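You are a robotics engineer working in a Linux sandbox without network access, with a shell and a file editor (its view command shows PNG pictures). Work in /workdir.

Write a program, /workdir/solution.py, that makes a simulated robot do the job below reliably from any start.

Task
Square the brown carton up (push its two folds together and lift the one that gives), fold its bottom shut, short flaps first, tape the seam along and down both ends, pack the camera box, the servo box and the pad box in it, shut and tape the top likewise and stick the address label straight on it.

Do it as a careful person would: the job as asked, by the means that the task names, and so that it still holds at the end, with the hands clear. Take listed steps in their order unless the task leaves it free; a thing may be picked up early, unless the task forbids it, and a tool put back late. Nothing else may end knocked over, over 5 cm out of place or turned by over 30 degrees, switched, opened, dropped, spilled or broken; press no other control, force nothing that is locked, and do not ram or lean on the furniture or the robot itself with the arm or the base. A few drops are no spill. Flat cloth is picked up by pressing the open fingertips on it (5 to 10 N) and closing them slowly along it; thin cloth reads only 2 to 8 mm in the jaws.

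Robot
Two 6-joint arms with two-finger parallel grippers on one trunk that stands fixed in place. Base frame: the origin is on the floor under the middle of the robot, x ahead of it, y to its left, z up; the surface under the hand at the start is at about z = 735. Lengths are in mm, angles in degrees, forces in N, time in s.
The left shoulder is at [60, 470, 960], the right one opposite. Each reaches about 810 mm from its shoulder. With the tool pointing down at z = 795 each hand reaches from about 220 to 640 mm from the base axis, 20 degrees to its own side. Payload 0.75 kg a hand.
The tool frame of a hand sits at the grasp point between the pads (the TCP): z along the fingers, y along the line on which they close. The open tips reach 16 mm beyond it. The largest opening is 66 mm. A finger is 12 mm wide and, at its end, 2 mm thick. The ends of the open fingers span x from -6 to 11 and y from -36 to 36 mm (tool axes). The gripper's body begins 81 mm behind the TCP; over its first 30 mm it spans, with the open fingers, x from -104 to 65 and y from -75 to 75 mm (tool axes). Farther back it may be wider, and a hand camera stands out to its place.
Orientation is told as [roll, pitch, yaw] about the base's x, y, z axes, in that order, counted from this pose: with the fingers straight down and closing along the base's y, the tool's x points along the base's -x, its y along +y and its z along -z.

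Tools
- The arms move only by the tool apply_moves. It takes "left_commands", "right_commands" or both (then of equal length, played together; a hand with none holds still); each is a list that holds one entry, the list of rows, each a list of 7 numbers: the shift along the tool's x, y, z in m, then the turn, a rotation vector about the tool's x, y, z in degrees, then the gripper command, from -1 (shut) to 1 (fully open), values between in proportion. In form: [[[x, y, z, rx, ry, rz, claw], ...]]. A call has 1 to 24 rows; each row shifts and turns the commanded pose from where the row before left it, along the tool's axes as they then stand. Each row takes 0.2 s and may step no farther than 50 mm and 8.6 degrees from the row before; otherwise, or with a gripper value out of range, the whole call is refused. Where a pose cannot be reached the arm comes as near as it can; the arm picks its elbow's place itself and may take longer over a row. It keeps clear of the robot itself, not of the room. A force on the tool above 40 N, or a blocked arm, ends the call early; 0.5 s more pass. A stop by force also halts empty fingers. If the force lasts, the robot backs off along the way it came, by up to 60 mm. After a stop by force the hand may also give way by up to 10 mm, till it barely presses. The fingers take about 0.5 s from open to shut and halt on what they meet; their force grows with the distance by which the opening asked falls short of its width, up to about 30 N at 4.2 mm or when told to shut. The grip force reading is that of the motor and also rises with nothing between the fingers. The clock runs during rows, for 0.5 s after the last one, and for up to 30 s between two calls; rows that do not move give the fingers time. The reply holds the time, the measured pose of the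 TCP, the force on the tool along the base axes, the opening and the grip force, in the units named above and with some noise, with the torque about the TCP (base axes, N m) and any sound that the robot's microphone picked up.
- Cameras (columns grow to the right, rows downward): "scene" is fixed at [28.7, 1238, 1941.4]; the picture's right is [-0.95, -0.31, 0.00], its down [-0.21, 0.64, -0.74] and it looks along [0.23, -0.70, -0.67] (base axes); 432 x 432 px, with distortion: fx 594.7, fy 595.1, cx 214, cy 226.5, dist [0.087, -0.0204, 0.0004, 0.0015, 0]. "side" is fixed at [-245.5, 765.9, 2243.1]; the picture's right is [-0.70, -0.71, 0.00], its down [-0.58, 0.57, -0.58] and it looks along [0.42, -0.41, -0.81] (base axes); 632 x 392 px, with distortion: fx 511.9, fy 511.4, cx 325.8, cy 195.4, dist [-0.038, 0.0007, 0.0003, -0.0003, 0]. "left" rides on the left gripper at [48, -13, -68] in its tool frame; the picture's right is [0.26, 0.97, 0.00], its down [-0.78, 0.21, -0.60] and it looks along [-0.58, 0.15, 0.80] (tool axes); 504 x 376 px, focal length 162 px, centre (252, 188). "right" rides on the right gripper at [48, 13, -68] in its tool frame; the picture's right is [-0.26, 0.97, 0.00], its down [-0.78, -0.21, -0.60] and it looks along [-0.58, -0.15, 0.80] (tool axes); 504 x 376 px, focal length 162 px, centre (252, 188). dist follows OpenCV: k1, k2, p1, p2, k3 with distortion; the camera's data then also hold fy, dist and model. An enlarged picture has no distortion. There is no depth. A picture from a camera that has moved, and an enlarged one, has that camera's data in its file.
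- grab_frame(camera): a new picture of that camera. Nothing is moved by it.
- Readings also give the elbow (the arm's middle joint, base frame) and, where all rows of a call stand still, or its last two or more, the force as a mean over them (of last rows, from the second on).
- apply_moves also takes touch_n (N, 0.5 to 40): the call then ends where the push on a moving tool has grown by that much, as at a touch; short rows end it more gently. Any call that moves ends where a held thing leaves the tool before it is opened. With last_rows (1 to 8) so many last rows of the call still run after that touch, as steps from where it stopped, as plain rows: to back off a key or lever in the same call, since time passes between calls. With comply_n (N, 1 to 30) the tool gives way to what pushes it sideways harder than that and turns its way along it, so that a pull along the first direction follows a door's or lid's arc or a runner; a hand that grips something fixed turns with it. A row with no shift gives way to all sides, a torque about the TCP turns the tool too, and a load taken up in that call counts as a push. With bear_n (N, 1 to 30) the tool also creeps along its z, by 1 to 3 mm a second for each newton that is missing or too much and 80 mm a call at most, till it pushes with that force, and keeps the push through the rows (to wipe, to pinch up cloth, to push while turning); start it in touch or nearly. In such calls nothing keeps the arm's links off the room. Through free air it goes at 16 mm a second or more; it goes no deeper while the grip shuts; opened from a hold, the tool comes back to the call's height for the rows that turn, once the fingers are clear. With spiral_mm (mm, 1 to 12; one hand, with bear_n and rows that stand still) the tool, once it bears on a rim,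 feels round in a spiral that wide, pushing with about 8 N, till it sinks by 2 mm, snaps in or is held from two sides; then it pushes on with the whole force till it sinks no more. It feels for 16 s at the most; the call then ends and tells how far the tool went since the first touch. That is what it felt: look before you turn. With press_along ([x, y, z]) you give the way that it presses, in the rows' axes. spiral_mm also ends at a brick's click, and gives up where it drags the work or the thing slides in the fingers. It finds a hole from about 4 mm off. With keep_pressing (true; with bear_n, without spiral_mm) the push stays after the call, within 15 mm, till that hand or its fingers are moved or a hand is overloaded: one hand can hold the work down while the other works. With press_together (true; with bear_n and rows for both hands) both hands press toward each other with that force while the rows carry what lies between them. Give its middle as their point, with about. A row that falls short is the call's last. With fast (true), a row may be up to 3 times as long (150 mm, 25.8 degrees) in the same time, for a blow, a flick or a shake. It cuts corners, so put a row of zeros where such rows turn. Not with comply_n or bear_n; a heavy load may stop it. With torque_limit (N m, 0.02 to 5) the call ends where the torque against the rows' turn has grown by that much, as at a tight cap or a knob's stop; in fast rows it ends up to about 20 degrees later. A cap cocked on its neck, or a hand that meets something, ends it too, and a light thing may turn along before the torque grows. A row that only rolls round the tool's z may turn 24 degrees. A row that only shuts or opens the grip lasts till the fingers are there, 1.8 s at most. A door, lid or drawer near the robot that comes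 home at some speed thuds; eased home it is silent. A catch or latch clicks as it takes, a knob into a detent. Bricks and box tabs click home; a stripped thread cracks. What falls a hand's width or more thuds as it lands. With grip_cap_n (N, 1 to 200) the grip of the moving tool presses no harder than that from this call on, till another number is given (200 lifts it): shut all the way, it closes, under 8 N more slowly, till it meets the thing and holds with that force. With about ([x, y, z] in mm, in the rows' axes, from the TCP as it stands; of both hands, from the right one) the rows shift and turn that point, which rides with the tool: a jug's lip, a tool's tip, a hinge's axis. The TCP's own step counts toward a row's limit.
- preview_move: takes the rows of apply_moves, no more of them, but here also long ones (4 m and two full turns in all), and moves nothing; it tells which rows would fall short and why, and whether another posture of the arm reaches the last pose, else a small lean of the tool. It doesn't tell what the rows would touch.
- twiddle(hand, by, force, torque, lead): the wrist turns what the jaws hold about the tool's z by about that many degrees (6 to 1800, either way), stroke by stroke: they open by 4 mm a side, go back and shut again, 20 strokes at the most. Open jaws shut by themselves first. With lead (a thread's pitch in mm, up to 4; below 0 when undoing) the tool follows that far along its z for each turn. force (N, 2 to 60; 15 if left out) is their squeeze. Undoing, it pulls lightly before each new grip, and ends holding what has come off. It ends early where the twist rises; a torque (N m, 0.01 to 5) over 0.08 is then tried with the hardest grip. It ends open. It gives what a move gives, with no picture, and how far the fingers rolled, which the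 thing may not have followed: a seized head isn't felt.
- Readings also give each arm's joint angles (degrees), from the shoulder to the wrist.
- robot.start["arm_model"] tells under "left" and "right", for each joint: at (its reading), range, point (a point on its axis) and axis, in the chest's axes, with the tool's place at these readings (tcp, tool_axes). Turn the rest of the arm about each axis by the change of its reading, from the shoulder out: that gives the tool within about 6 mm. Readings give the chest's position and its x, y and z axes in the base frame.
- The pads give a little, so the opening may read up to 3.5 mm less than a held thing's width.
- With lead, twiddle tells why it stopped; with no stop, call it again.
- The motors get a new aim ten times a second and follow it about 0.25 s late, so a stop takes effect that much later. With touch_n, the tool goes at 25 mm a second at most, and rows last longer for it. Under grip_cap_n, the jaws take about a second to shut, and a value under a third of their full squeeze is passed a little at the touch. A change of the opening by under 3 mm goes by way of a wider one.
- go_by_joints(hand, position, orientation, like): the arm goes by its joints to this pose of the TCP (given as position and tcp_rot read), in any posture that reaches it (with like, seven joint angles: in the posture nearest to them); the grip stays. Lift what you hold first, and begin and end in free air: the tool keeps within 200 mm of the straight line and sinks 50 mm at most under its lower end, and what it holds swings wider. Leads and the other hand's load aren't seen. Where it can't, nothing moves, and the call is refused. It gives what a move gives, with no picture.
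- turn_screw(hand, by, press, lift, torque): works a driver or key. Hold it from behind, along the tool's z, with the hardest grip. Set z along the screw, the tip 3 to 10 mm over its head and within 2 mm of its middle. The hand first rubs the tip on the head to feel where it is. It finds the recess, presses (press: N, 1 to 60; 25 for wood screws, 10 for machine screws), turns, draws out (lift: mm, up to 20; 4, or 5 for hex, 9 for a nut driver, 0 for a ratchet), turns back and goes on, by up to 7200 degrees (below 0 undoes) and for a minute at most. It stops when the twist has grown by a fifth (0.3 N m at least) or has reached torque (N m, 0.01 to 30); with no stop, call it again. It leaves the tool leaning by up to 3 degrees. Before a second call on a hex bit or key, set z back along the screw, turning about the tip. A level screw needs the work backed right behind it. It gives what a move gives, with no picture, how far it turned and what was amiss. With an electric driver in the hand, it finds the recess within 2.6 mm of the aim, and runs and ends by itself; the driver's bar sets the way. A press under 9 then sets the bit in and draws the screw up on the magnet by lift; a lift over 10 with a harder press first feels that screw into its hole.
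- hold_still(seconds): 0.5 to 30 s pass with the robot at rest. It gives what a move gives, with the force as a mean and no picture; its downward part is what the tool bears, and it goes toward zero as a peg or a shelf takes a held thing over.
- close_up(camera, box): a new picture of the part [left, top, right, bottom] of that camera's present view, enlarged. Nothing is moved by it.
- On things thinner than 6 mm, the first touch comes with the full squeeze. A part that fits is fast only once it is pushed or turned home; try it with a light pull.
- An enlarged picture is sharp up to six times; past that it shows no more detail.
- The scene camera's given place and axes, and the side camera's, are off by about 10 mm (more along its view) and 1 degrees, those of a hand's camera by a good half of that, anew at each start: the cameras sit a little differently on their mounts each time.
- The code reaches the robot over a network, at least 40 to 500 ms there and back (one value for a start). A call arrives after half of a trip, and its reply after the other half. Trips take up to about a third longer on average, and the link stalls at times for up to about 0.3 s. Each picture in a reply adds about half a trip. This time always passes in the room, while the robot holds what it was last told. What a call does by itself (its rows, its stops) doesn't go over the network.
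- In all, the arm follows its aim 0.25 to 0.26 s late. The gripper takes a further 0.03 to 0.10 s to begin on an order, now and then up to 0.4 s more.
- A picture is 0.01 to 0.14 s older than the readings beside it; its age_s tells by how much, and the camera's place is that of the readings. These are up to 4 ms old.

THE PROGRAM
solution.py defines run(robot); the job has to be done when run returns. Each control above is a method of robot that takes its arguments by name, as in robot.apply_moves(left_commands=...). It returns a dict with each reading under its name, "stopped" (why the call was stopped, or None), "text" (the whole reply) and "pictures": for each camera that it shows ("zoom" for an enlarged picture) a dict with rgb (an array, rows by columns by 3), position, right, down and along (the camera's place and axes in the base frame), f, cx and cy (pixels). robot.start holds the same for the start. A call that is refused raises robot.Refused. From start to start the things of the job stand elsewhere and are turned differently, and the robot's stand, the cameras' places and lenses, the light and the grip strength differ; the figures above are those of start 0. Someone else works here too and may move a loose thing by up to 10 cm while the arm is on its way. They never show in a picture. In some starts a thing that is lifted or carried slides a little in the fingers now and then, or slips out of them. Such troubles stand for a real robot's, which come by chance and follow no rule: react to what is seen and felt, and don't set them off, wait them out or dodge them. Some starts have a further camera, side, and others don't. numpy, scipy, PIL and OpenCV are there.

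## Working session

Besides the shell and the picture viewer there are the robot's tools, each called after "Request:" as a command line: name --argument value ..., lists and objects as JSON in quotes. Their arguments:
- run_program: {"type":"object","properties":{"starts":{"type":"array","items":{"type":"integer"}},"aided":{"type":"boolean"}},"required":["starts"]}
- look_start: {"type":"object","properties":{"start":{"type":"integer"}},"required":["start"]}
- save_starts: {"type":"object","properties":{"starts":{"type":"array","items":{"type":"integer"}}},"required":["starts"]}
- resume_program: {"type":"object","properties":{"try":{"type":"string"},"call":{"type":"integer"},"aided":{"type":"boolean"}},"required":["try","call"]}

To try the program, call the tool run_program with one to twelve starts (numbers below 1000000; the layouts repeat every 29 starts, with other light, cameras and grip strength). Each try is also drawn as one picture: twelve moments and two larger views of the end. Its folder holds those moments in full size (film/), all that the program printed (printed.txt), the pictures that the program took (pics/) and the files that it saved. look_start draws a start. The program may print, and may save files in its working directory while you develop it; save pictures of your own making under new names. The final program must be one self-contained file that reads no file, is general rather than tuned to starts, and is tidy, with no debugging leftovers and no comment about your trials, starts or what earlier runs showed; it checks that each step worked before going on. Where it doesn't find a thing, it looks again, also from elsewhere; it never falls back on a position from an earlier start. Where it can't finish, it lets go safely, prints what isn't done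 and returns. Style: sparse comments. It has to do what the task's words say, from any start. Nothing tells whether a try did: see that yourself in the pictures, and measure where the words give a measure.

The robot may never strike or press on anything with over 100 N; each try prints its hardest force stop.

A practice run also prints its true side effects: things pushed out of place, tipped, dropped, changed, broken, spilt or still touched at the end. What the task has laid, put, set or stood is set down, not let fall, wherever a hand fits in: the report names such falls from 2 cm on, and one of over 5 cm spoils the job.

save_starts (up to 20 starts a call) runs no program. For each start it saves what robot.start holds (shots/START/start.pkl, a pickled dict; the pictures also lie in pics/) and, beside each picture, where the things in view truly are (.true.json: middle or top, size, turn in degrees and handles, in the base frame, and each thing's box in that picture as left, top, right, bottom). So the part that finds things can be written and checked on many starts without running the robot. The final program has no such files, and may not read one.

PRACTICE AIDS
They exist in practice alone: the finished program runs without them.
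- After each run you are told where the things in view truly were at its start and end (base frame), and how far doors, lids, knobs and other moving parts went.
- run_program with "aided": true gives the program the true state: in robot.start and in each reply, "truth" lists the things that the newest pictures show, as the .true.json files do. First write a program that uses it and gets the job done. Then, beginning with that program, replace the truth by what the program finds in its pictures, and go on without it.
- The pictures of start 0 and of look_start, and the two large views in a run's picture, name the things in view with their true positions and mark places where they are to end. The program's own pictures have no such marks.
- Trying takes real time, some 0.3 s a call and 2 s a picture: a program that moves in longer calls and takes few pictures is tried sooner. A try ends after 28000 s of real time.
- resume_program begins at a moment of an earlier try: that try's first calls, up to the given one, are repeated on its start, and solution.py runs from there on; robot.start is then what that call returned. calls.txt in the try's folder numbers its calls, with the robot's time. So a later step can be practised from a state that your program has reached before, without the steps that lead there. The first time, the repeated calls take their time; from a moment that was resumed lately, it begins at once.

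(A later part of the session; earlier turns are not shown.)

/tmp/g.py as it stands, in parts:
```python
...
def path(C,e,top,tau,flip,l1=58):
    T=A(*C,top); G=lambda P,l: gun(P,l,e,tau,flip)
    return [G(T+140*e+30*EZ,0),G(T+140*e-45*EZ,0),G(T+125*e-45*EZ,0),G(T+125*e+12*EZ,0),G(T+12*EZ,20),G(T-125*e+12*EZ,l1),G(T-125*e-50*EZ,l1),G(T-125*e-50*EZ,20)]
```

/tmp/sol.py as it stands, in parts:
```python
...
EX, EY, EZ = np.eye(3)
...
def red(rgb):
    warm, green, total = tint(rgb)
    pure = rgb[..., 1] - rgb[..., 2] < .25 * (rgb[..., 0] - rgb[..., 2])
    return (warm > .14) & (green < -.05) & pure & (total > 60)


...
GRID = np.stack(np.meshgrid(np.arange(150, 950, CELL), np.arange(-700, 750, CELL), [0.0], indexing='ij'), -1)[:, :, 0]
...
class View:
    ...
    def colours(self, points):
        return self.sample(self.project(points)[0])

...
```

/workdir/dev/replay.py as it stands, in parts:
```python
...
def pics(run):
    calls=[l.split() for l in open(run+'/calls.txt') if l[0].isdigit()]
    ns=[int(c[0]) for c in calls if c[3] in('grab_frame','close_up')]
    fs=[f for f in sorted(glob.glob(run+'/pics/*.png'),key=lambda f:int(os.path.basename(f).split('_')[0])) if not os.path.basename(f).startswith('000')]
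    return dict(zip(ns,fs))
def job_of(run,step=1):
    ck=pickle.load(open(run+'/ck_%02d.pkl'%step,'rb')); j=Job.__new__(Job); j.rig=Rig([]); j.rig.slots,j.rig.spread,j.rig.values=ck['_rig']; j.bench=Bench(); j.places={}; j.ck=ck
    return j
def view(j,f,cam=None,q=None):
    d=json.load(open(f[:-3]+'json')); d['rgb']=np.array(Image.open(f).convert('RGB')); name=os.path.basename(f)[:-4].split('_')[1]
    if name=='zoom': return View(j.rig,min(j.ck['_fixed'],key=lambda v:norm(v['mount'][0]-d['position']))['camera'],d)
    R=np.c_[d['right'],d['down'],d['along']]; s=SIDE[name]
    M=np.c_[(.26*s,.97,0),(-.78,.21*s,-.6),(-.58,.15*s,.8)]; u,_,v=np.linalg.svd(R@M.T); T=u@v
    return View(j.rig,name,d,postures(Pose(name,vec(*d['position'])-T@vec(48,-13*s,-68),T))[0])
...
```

View /tmp/m.png

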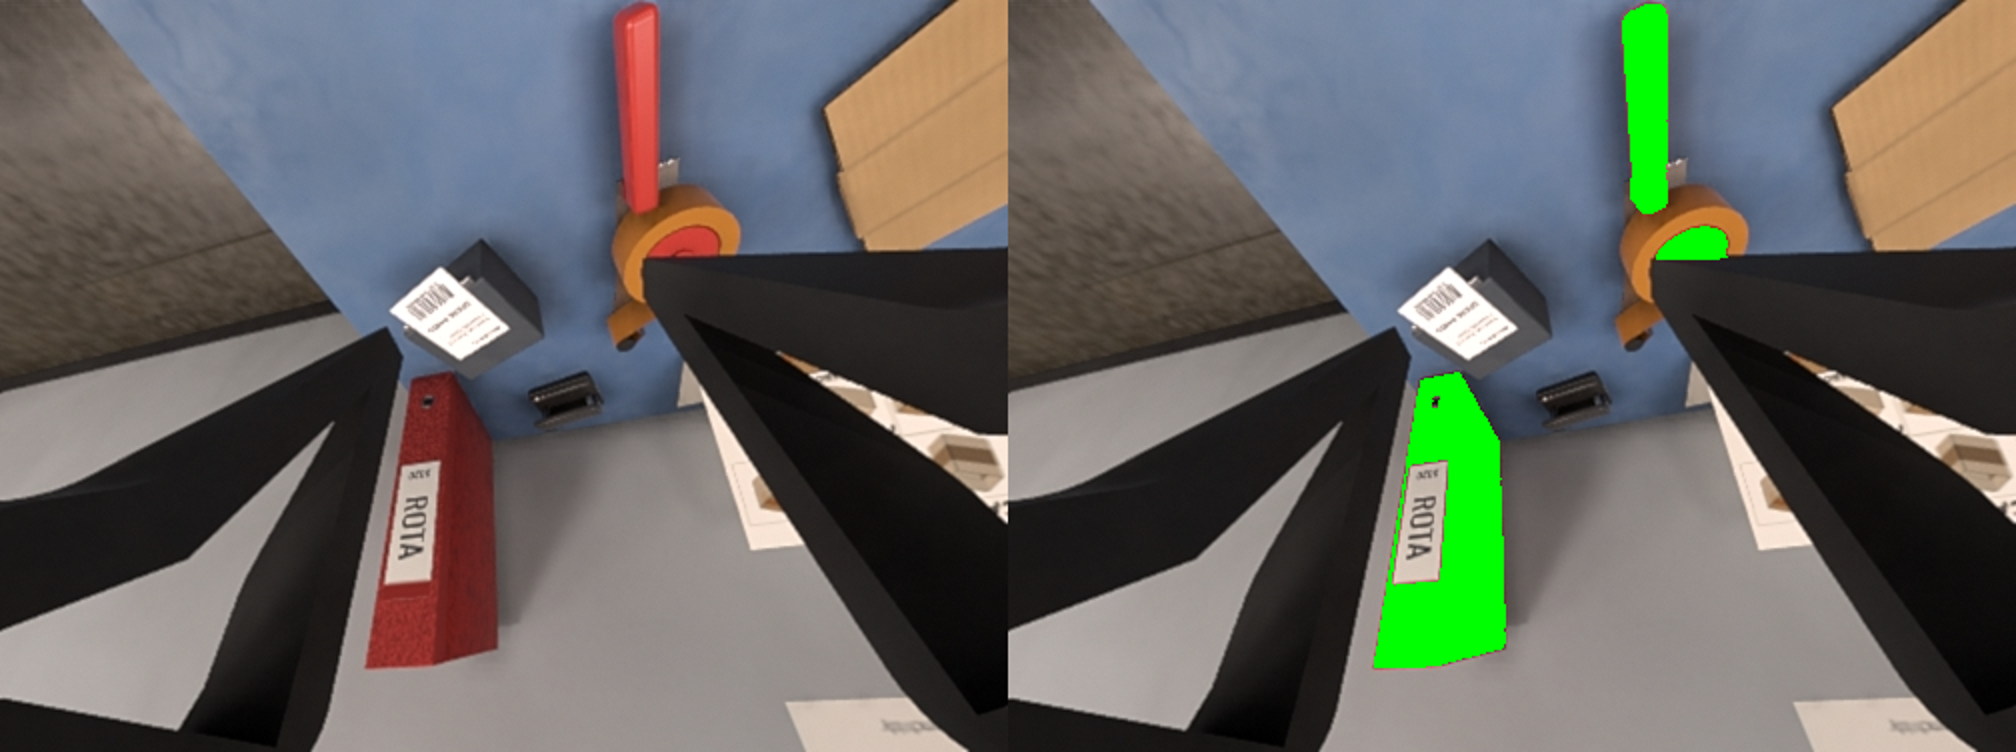

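```bash
cd /workdir && cat > /tmp/t5.py <<'EOF'
import sys; sys.path.insert(0,'/workdir/dev')
from replay import *
for run in sorted(glob.glob('/workdir/runs/10[56]*')+glob.glob('/workdir/runs/093*')):
    j=job_of(run); P=pics(run); n=int(os.path.basename(sorted(glob.glob(run+'/v*_cal.jpg'))[-1])[1:5])
    views=[view(j,P[k]) for k in range(n+1,n+3+len(j.ck['_fixed']))]
    s=os.path.basename(run)
    for v in views:
        m=red(v.colours(GRID+760*EZ)); L,k=ndimage.label(m); c=np.bincount(L.ravel()); border=set(np.r_[L[-1],L[:,0],L[:,-1]])
        s+=' | '+' '.join('%d%s'%(c[i],'b'*(i in border)) for i in np.argsort(-c) if i and c[i]>60)
    print(s)
EOF
python3 /tmp/t5.py
```

```text
093_start10 | 77 | 1540b 192 161 | 181 137 122 | 1728b 198 112
093_start12 |  | 2038b 180 141 | 175 145 78 77 | 1856b 186
093_start5 | 94 | 1737b 172 158 135 | 2039b 342 180 140 | 522 240 188
093_start6 | 131 | 888b 185 | 189 174 136 | 1899b 244 159 90
093_start8 | 111 | 944b 224 186 64 | 226 176 170 | 1476b 256 172 89
093_start9 | 145 129 | 746b 218 177 | 1692b 110 | 584b 202 148 105
105_start12 |  | 2045b 179 140 | 173 146 78 73 | 1823b 187
105_start15 | 87 | 1394b 154 107 | 1664b 261 172 141 | 2124b 303 168 109
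105_start5 | 95 | 1732b 168 155 134 | 2039b 342 180 138 | 525 242 190
105_start9 | 161 136 | 749b 219 178 | 1691b 108 | 586b 203 148 107
106_start31 | 91 | 1767b 166 93 | 2436b 144 128 | 686b 117
106_start36 |  | 1830b 156 77 | 2005b 126 94 | 546b 251 180
106_start40 |  | 1761b 194 115 | 1923b 78 63 | 2494b 270
106_start42 | 109 | 1427b 193 146 | 1104b 95 91 | 435 186 176 158
106_start45 | 92 | 976b 183 139 | 1316b 171 163 86 | 238 214 183 63
106_start47 |  | 1606b 170 108 | 2102b 401 157 141 | 1868b 278 175
```

```bash
cd /workdir; wc -l dev/src/*.py; awk 'length>120 {print FILENAME": "FNR}' dev/src/*.py; cat dev/src/b_vision.py
```

```text
  253 dev/src/a_geometry.py
  367 dev/src/b_vision.py
  209 dev/src/c_motion.py
  302 dev/src/d_poses.py
  125 dev/src/e_plan.py
  827 dev/src/f_job.py
   10 dev/src/g_run.py
 2093 total
dev/src/f_job.py: 56
# ---------------------------------------------------------------- shapes

class Solid:
    """A block or a disc about its own origin, with points and tangents along its edges."""

    def __init__(self, outline, height, step, is_round=False):
        count = len(outline)
        self.is_round = is_round
        self.corners = np.array([(x, y, z) for z in (-height / 2, height / 2) for x, y in outline])
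        self.half = np.abs(self.corners).max(0)
        edges = [(k + i, k + (i + 1) % count) for k in (0, count) for i in range(count)]
        points, tangents = [], []
        for a, b in self.corners[edges + [(i, i + count) for i in range(count)]]:
            pieces = round(norm(b - a) / step)
            points += [a + (b - a) * (i + .5) / pieces for i in range(pieces)]
            tangents += [unit(b - a)] * pieces
        self.points, self.tangents = np.array(points), np.array(tangents)

    def distance(self, points):
        beyond = np.abs(points) - self.half
        if self.is_round:
            beyond = np.stack([norm(points[..., :2], axis=-1) - self.half[0], beyond[..., 2]], -1)
        return norm(np.maximum(beyond, 0), axis=-1) + np.minimum(beyond.max(-1), 0)


def block(x, y, z, step=10):
    return Solid(vec((-x, -y), (x, -y), (x, y), (-x, y)) / 2, z, step)


def disc(radius, height, step=8):
    return Solid([radius * level(a)[:2] for a in range(0, 360, 12)], height, step, True)


def placed(parts, R, origin):
    """A shape is a list of parts: (solid, axes, middle)."""
    return [(solid, R @ axes, origin + R @ middle) for solid, axes, middle in parts]


def upright(solid, *middle):
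    return solid, np.eye(3), vec(*middle)


def edge_points(parts):
    return np.vstack([solid.points @ axes.T + middle for solid, axes, middle in parts])


def distance(parts, points):
    return np.min([solid.distance((points - middle) @ axes) for solid, axes, middle in parts], 0)


CARD, FLAP, LONG, SHORT = 3.5, 76, 220, 150
END, FLANK = LONG / 2 + CARD / 2, SHORT / 2 + CARD / 2
RIM_BOTTOM_UP, RIM_UPRIGHT = TABLE + 176.5, TABLE + 102.5
WALLS = block(LONG, CARD, 101, 12), block(SHORT, CARD, 94, 12)
FLAPS = block(LONG - 3, CARD, FLAP, 12), block(SHORT - 8, CARD, FLAP, 12)


def carton(shear, upper, lower):
    """The tube along z. Walls count anticlockwise from the long one at -y; a flap folded inward is at 90."""
    parts, corner = [], -LONG / 2 * EX - SHORT / 2 * level(shear)
    for i, direction in enumerate((0, shear, 180, 180 + shear)):
        wall, axes = WALLS[i % 2], turn(direction * EZ)
        middle = corner + axes @ vec(wall.half[0], -CARD / 2, 0)
        corner = corner + 2 * wall.half[0] * axes[:, 0]
        parts.append((wall, axes, middle))
        for end, angle in ((1, upper[i]), (-1, lower[i])):
            flap = axes @ turn(-end * angle * EX)
            parts.append((FLAPS[i % 2], flap, middle + end * (wall.half[2] * EZ + FLAP / 2 * flap[:, 2])))
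    return parts


def lying_carton(x):
    """x: the middle and heading of the wall on the table, and the angle of the short walls."""
    frame, shear = Frame(*x[:3]), x[3]
    middle = frame.at(SHORT / 2 * cos(shear), 0, CARD + SHORT / 2 * sin(shear))
    return placed(carton(shear, [0] * 4, [0] * 4), np.c_[frame.e, EZ, -frame.w], middle)


def standing_carton(x, rim):
    """x: middle, heading, shear and the angles of the upper flaps."""
    frame, lower = Frame(*x[:3], rim), 90 * (rim == RIM_UPRIGHT)
    return placed(carton(x[3], x[4:], [lower] * 4), frame.R, frame.at(up=-50.5))


GUN_HEIGHT, LABEL_HEIGHT = TABLE + 29, TABLE + 75
GUN_HANDLE = [upright(block(129, 20.5, 28, 14), -87, -17, -1.4), upright(block(2, 20.6, 1, 1.7), -150.6, -17, 12.2)]
GUN_HUB, GUN_REEL = upright(disc(38.3, 3, 4), 38, 10.5, 23.4), upright(disc(55, 50, 6), 38, 10.5, 0)
GUN_RED = [GUN_HANDLE[0], upright(block(4, 20.6, 28.1, 3), -149.6, -17, -1.4), GUN_HUB]
GUN_BODY = [GUN_HANDLE[0], upright(disc(53, 58, 12), 38, 10.5, 0), upright(block(75, 45, 56, 12), 116.5, -40, 0)]
GUN_GRIP, GUN_ROLLER, GUN_NOSE = vec(-35, -16.5, -6), vec(142, -49, 0), vec(150, -49, -29)
GUN_IN_HAND = np.diag([1.0, -1.0, -1.0])
LABEL = [upright(block(100, 76, .3, 5), 0, 0, 0)]
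FEEDER = [upright(block(120, 118, 75), 33, 0, -37.5)]
STAND = [upright(block(370, 1200, 100, 100), 0, 0, 783)]
RIGHT_BASE = [upright(disc(128, 400), 60, -470, 900)]
BOXES = {'camera box': (90, 52, 34), 'servo box': (75, 45, 40), 'pad box': (65, 42, 32)}
GRIPPER = [upright(block(56, 150, 30, 20), 0, 0, -96), upright(block(17, 44, 20, 20), 56.5, 0, -80),
           upright(block(49, 42, 40, 20), -79.5, 0, -115), upright(block(60, 70, 110, 25), 0, 0, -165)]
FINGERS = [upright(block(24, 50, 97, 25), 2.5, 0, -32.5)]
GRIPPER_POINTS = np.vstack([edge_points(GRIPPER)] + [solid.corners + middle for solid, _, middle in GRIPPER])


def hand_points(pose):
    gap = 33 if pose.jaw is None else pose.jaw / 2
    fingers = [TIP + (x * (5.1 + .2 * back), y * (gap + 2 + .41 * back), -back)
               for back, x, y in product((0, 20, 40, 60), (-1, 1), (-1, 1))]
    return np.vstack([GRIPPER_POINTS, fingers]) @ pose.R.T + pose.p


# ---------------------------------------------------------------- colours

def tint(rgb):
    rgb = rgb + 3
    total = rgb.sum(-1)
    return (rgb[..., 0] - rgb[..., 2]) / total, rgb[..., 1] / total - 1 / 3, total


def brown(rgb):
    warm, green, total = tint(rgb)
    return (warm > .085) & (green > -.05) & (green < .04) & (total > 90)


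def blue(rgb):
    warm, green, total = tint(rgb)
    return (warm < -.06) & (np.abs(green + .005) < .025) & (total > 90)


def red(rgb):
    warm, green, total = tint(rgb)
    pure = rgb[..., 1] - rgb[..., 2] < .25 * (rgb[..., 0] - rgb[..., 2])
    return (warm > .14) & (green < -.05) & pure & (total > 60)


def rosy(rgb):
    """Red, even in glare."""
    r, g, b = np.moveaxis(rgb, -1, 0)
    return (r - g > .12 * r + 5) & (g - b < .3 * (r - b))


def teal(rgb):
    warm, green, total = tint(rgb)
    return (warm < -.12) & (green > .04) & (total > 50)


def purple(rgb):
    warm, green, total = tint(rgb)
    return (warm < -.1) & (green < -.05) & (total > 50)


def white(rgb):
    warm, green, total = tint(rgb)
    return (np.abs(warm - .01) < .06) & (np.abs(green) < .025) & (total > 430)


def black(rgb):
    return (rgb.sum(-1) < 200) & (np.ptp(rgb, axis=-1) < 8 + .2 * rgb.max(-1))


def glare(rgb):
    return rgb.min(-1) > 215


def either(*colours):
    return lambda rgb: np.any([colour(rgb) for colour in colours], 0)


def neither(*colours):
    return lambda rgb: ~np.any([colour(rgb) for colour in colours], 0)


class Look(NamedTuple):
    """A thing's telling colour, and the colours inside and outside its outline."""
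    colour: Callable
    inside: Callable
    outside: Callable


FLAT_LOOK = Look(brown, brown, blue)
CARTON_LOOK = Look(brown, brown, neither(brown, black))
GUN_LOOK = Look(red, red, neither(red, black))
HELD_GUN = [(GUN_HANDLE + [part], Look(colour, colour, neither(colour, glare)))
            for part, colour in ((GUN_HUB, rosy), (GUN_REEL, either(rosy, brown)))]
LABEL_LOOK = Look(white, white, neither(white))
BOX_LOOKS = {name: Look(colour, either(colour, white), either(blue, brown))
             for name, colour in zip(BOXES, (teal, purple, red))}


# ---------------------------------------------------------------- vision

FIXED_ERRORS = [12, 12, 12, 1, 1, 1]
ARM_ERRORS = [5, 5, 5, .6, .6, .6, .8, .6, .5, 3, 1.5, 3]
PICTURE_ERRORS = [.7, .7, .7, .1, .1, .1]
CELL = 5
GRID = np.stack(np.meshgrid(np.arange(150, 950, CELL), np.arange(-700, 750, CELL), [0.0], indexing='ij'), -1)[:, :, 0]


class Rig:
    """Corrections to each camera's mount (shift, turn) and, for the hands, to the joint readings."""

    def __init__(self, cameras):
        self.slots, self.spread = {}, []
        for camera in cameras:
            errors = ARM_ERRORS if camera in SIDE else FIXED_ERRORS
            self.slots[camera] = slice(len(self.spread), len(self.spread) + len(errors))
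            self.spread = self.spread + errors
        self.values = np.zeros(len(self.spread))

    def __getitem__(self, camera):
        return self.values[self.slots[camera]]


class View:
    """A picture and the corrected place of its camera."""

    def __init__(self, rig, camera, picture, joints=None):
        self.rig, self.camera, self.joints = rig, camera, joints
        self.rgb = picture['rgb'].astype('f4')
        self.size = vec(*self.rgb.shape[1::-1])
        self.focal, self.centre = float(picture['f']), vec(picture['cx'], picture['cy']) - .5
        u, _, v = np.linalg.svd(np.c_[picture['right'], picture['down'], picture['along']])
        p, R = (ZERO, np.eye(3)) if joints is None else chain(camera, joints)[:2]
        self.mount = R.T @ (vec(*picture['position']) - p), R.T @ u @ v
        self.place(np.zeros(6))

    def place(self, slack):
        errors, self.slack = self.rig[self.camera], slack
        self.carrier = (ZERO, np.eye(3)) if self.joints is None else chain(self.camera, self.joints + errors[6:])
        p, R = self.carrier[:2]
        self.position = p + R @ (self.mount[0] + errors[:3]) + slack[:3]
        self.R = turn(slack[3:]) @ R @ turn(errors[3:6]) @ self.mount[1]

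    def jacobian(self):
        """How the camera shifts and turns with the rig's values."""
        J = np.zeros((6, len(self.rig.values)))
        own = J[:, self.rig.slots[self.camera]]
        own[:3, :3] = own[3:, 3:6] = self.carrier[1]
        if self.joints is not None:
            axes, pivots = self.carrier[2:]
            own[:, 6:] = np.c_[np.radians(np.cross(axes, self.position - pivots)), axes].T
        return J

    def project(self, points):
        d = (points - self.position) @ self.R
        return d[..., :2] / np.maximum(d[..., 2:], 1) * self.focal + self.centre, d[..., 2]

    def sample(self, pixels):
        flat = pixels.reshape(-1, pixels.shape[-2], 2).astype('f4')
        rgb = cv2.remap(self.rgb, flat[..., 0], flat[..., 1], cv2.INTER_LINEAR, borderValue=0)
        return rgb.reshape(*pixels.shape[:-1], 3)

    def colours(self, points):
        return self.sample(self.project(points)[0])

    def outline(self, parts):
        """The indices of the edge points on the silhouette, their pixels, outward normals and depths."""
        points = edge_points(parts)
        pixels, depth = self.project(points)
        along = self.project(points + np.vstack([solid.tangents @ axes.T for solid, axes, _ in parts]))[0] - pixels
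        seen = np.flatnonzero((depth > 25) & (pixels > 2).all(1) & (pixels < self.size - 3).all(1))
        normals = along[seen, ::-1] * vec(1, -1) / np.maximum(norm(along[seen], axis=1, keepdims=True), 1e-9)
        probes = pixels[seen] + vec(.2, 3, -.2, -3)[:, None, None] * normals
        covered = np.zeros(probes.shape[:2], bool)
        for solid, axes, middle in parts:
            corners, z = self.project(np.vstack([solid.corners, solid.points]) @ axes.T + middle)
            corners = corners[z > 15] if z.min() < 15 else corners[:len(solid.corners)]
            if len(corners) > 2:
                hull = corners[cv2.convexHull(corners.astype('f4'), returnPoints=False)[:, 0]]
                inward = (np.roll(hull, -1, 0) - hull)[:, ::-1] * vec(-1, 1)
                covered |= (probes @ inward.T >= (hull * inward).sum(1)).all(-1)
        ahead, behind = covered[:2].any(0), covered[2:].any(0)
        normals[ahead] *= -1
        on = ahead != behind
        return seen[on], pixels[seen[on]], normals[on], depth[seen[on]]

    def match(self, parts, look, reach):
        """The silhouette points that have a fitting colour edge within reach, its pixels and its normals."""
        index, pixels, normals, depth = self.outline(parts)
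        self.expected = len(index)
        if not len(index):
            return index, pixels, normals
        reach = (reach * self.focal / depth)[:, None]
        step = np.maximum(reach / 14, .7)
        rgb = self.sample(pixels[:, None] + (np.arange(-17, 18) * step)[..., None] * normals[:, None])
        away = np.abs(np.arange(-14, 15)) * step / (reach + 1)
        score = norm(rgb[:, 2:-4] - rgb[:, 4:-2], axis=2) * (1 - .4 * away) * (away < 1)
        score *= look.inside(rgb[:, :-6]) & look.outside(rgb[:, 6:])
        rows, best = np.arange(len(index)), score.argmax(1)
        ramp = rgb[rows[:, None], best[:, None] + np.arange(7)] - rgb[rows, best + 6][:, None]
        share = np.clip((ramp * ramp[:, :1]).sum(2) / np.maximum((ramp[:, :1] ** 2).sum(2), 1), 0, 1)
        edge = pixels + (best - 17.5 + share.sum(1))[:, None] * step * normals
        found = score[rows, best] > 8
        return index[found], edge[found], normals[found]


def fit(views, shape, look, guess, spread, reaches=(16, 8, 4, 2.5), rig=None):
    """Fits the parameters of a shape, and the rig if given, to the edges in the views.

    Returns them with the share of the outline that each view confirms."""
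    guess, x, count = vec(*guess), vec(*guess), len(guess)
    shared = count + (len(rig.values) if rig else 0)
    prior = np.r_[spread, rig.spread if rig else [], PICTURE_ERRORS * len(views)] ** -2.0
    for view in views:
        view.place(np.zeros(6))
    for reach in reaches:
        matches = [view.match(shape(x), look, reach) for view in views]
        for _ in range(3):
            points = edge_points(shape(x))
            slopes = np.stack([edge_points(shape(x + .01 * d)) - points for d in np.eye(count)], -1) / .01
            normal, support = np.diag(prior), np.zeros(len(views))
            gradient = prior * np.concatenate([x - guess, rig.values if rig else []] + [v.slack for v in views])
            for i, (view, (index, edge, across)) in enumerate(zip(views, matches)):
                pixels, depth = view.project(points[index])
                miss, scale = ((pixels - edge) * across).sum(1), view.focal / depth
                pull = np.c_[across * view.focal, -((pixels - view.centre) * across).sum(1)] / depth[:, None] @ view.R.T
                camera = -np.c_[pull, np.radians(np.cross(points[index] - view.position, pull))]
                mount = camera @ view.jacobian()[:, :shared - count]
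                J = np.c_[np.einsum('ni,nij->nj', pull, slopes[index]), mount, camera]
                weight = 1 / (np.maximum(.5, reach / 5 * scale) ** 2 + miss ** 2)
                at = np.r_[:shared, shared + 6 * i:shared + 6 * i + 6]
                normal[np.ix_(at, at)] += J.T @ (J * weight[:, None])
                gradient[at] += J.T @ (weight * miss)
                support[i] = (np.abs(miss) < 2 * scale).sum() / max(view.expected, 20)
            step = -np.linalg.solve(normal, gradient)
            x += step[:count]
            if rig:
                rig.values += step[count:shared]
            for view, change in zip(views, step[shared:].reshape(-1, 6)):
                view.place(view.slack + change)
    return x, support


def strip_contrast(view, middle, normal, across):
    """How much redder a strip through a point of the carton is than the card beside it."""
    view.place(np.zeros(6))
    if unit(view.position - middle) @ normal < .15:
        return 0
    line = middle + np.linspace(-10, 10, 5)[:, None] * np.cross(across, normal)
    strip, card = (view.colours(line + vec(*offsets)[:, None, None] * across).reshape(-1, 3)
                   for offsets in ((-12, -6, 6, 12), (-52, -42, 42, 52)))
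    if brown(card).mean() < .5:
        return 0
    redness = [np.median((rgb[:, 0] - rgb[:, 1]) / (rgb[:, :2].sum(1) + 6)) for rgb in (strip, card[brown(card)])]
    return redness[0] - redness[1]


def search(views, shape, look, yaws, near, allowed):
    """The place (x, y, yaw) in the allowed cells where a shape's shadow best covers its colour."""
    plane = GRID + near[2] * EZ
    seen = [view.colours(plane) for view in views]
    seen = [.6 * look.inside(rgb).astype('f4') + .4 * look.colour(rgb).astype('f4') for rgb in seen]
    best = []
    for yaw in yaws:
        parts = shape(vec(near[0], near[1], yaw))
        score = np.zeros(plane.shape[:2], 'f4')
        for view, mask in zip(views, seen):
            stamp = np.zeros((141, 141), 'u1')
            for solid, axes, middle in parts:
                rays = solid.corners @ axes.T + middle - view.position
                shadow = view.position + rays * (near[2] - view.position[2]) / np.minimum(rays[:, 2:], -20)
                cv2.fillConvexPoly(stamp, cv2.convexHull(((shadow - near)[:, 1::-1] / CELL + 70.5).astype('i4')), 1)
            kernel = (2.0 * stamp - cv2.dilate(stamp, np.ones((7, 7), 'u1'))) / max(stamp.sum(), 1)
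            score += cv2.filter2D(mask, -1, kernel.astype('f4'), borderType=cv2.BORDER_CONSTANT)
        cell = np.unravel_index(np.where(allowed, score, -9).argmax(), score.shape)
        best.append((score[cell], *plane[cell][:2], yaw))
    return vec(*max(best)[1:])
```

```bash
cd /workdir; cat dev/replay.py; cat /tmp/t.py; cat dev/b.sh
```

```text
import sys; sys.path.insert(0,'/workdir/dev')
from pl import *
import json,os,re
from PIL import Image
def pics(run):
    calls=[l.split() for l in open(run+'/calls.txt') if l[0].isdigit()]
    ns=[int(c[0]) for c in calls if c[3] in('grab_frame','close_up')]
    fs=[f for f in sorted(glob.glob(run+'/pics/*.png'),key=lambda f:int(os.path.basename(f).split('_')[0])) if not os.path.basename(f).startswith('000')]
    return dict(zip(ns,fs))
def job_of(run,step=1):
    ck=pickle.load(open(run+'/ck_%02d.pkl'%step,'rb')); j=Job.__new__(Job); j.rig=Rig([]); j.rig.slots,j.rig.spread,j.rig.values=ck['_rig']; j.bench=Bench(); j.places={}; j.ck=ck
    return j
def view(j,f,cam=None,q=None):
    d=json.load(open(f[:-3]+'json')); d['rgb']=np.array(Image.open(f).convert('RGB')); name=os.path.basename(f)[:-4].split('_')[1]
    if name=='zoom': return View(j.rig,min(j.ck['_fixed'],key=lambda v:norm(v['mount'][0]-d['position']))['camera'],d)
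    R=np.c_[d['right'],d['down'],d['along']]; s=SIDE[name]
    M=np.c_[(.26*s,.97,0),(-.78,.21*s,-.6),(-.58,.15*s,.8)]; u,_,v=np.linalg.svd(R@M.T); T=u@v
    return View(j.rig,name,d,postures(Pose(name,vec(*d['position'])-T@vec(48,-13*s,-68),T))[0])
if __name__=='__main__':
  for run in sorted(sum([glob.glob('/workdir/runs/%s*'%p) for p in sys.argv[1:]],[])):
    if not os.path.exists(run+'/ck_01.pkl'): continue
    j=job_of(run); P=pics(run); n=int(os.path.basename(sorted(glob.glob(run+'/v*_cal.jpg'))[-1])[1:5])
    views=[view(j,P[k]) for k in range(n+1,n+3+len(j.ck['_fixed']))]
    j.note('carton',Frame(*j.ck['places']['carton'][1:])); log=open(run+'/log.txt').read(); s=os.path.basename(run)+' %d:'%len(views); t=time.time()
    for name in 'tape gun','label',*BOXES:
        p=j.spot(name,views); m=re.search(r'find %s \((.*?)\) (TRUE \[(.*?), (.*?), .*?\] (\S+))?'%name,log)
        if p: j.note(name,p)
        ref=vec(float(m[3]),float(m[4]),float(m[5])+90*(name=='label')) if m[2] else vec(*map(float,m[1].split()))
        s+='  %s %s'%(name[:5],'None' if not p else '%.0f/%.0f'%(norm(ref[:2]-p[:2]),wrap(p.yaw-ref[2],360 if name=='tape gun' else 180)))
    print(s,'%.1fs'%(time.time()-t),flush=True)
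import sys; sys.path.insert(0,'/workdir/dev')
from pl import *
rim=Frame(383,-19,-38,RIM_UPRIGHT)
c=standing_carton(vec(*rim[:3],90,*SHUT),rim.z)
for l in [(498,-450,-10), (415,-287,1), (504,-429,26), (378,-461,19), (503,-335,0), (329,-453,9), (406,-410,3), (452,-326,12), (403,-335,0), (492,-417,-24), (453,-420,-11), (403,-385,0), (386,-457,8), (397,-483,2), (453,-485,0), (407,-371,-20),(360,-450,-20),(329,-453,-20),(329,-400,0),(360,-400,-10),(330,-480,20)]:
    lab=Frame(*l,LABEL_HEIGHT); t=time.time(); hold,lean=plan_peel(lab,rim); way=peeling(lab,hold,lean); lay=laying(rim,hold)
    e,q=easiest_posture(way+lay)
    q0=follow(q,waypoints(way))[-1]; q1=follow(q0,waypoints([way[-1],lay[0]]))[-1]
    mid=[forward(RIGHT,q0+t*(q1-q0)) for t in np.linspace(0,1,12)]
    P=np.vstack([hand_points(p) for p in mid])
    print(l,hold,lean,'room %.0f'%distance(STAND+RIGHT_BASE,np.vstack([hand_points(p) for p in way])).min(),'carry %.0f %.0f'%(distance(STAND+RIGHT_BASE,P).min(),min(m.p[2] for m in mid)-TABLE),'lay %.0f'%distance(STAND,np.vstack([hand_points(p) for p in lay])).min(),'ease %.0f'%e,q.round(),(q1-q0).round(),'%.1fs'%(time.time()-t))
#!/bin/bash
# b.sh LAST RETRY [run-folder-prefix step]   (dev build)   |   b.sh final
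cd /workdir
if [ "$1" = final ]; then cat dev/src/[a-g]_*.py > solution.py; python3 -m py_compile solution.py && echo built final; exit; fi
R=None
if [ -n "$3" ]; then F=$(ls /workdir/runs/$3*/ck_$(printf %02d $4).pkl | head -1); R="'$F'"; python3 -c "import pickle;print('resume at call',pickle.load(open('$F','rb'))['_n'])"; fi
cat dev/src/[a-f]_*.py dev/hook.py > solution.py
echo "LAST, RETRY, RESUME = $1, $2, $R" >> solution.py
python3 -m py_compile solution.py && echo built $R
if [ -f dev/extra.py ]; then cat dev/extra.py >> solution.py; fi
```

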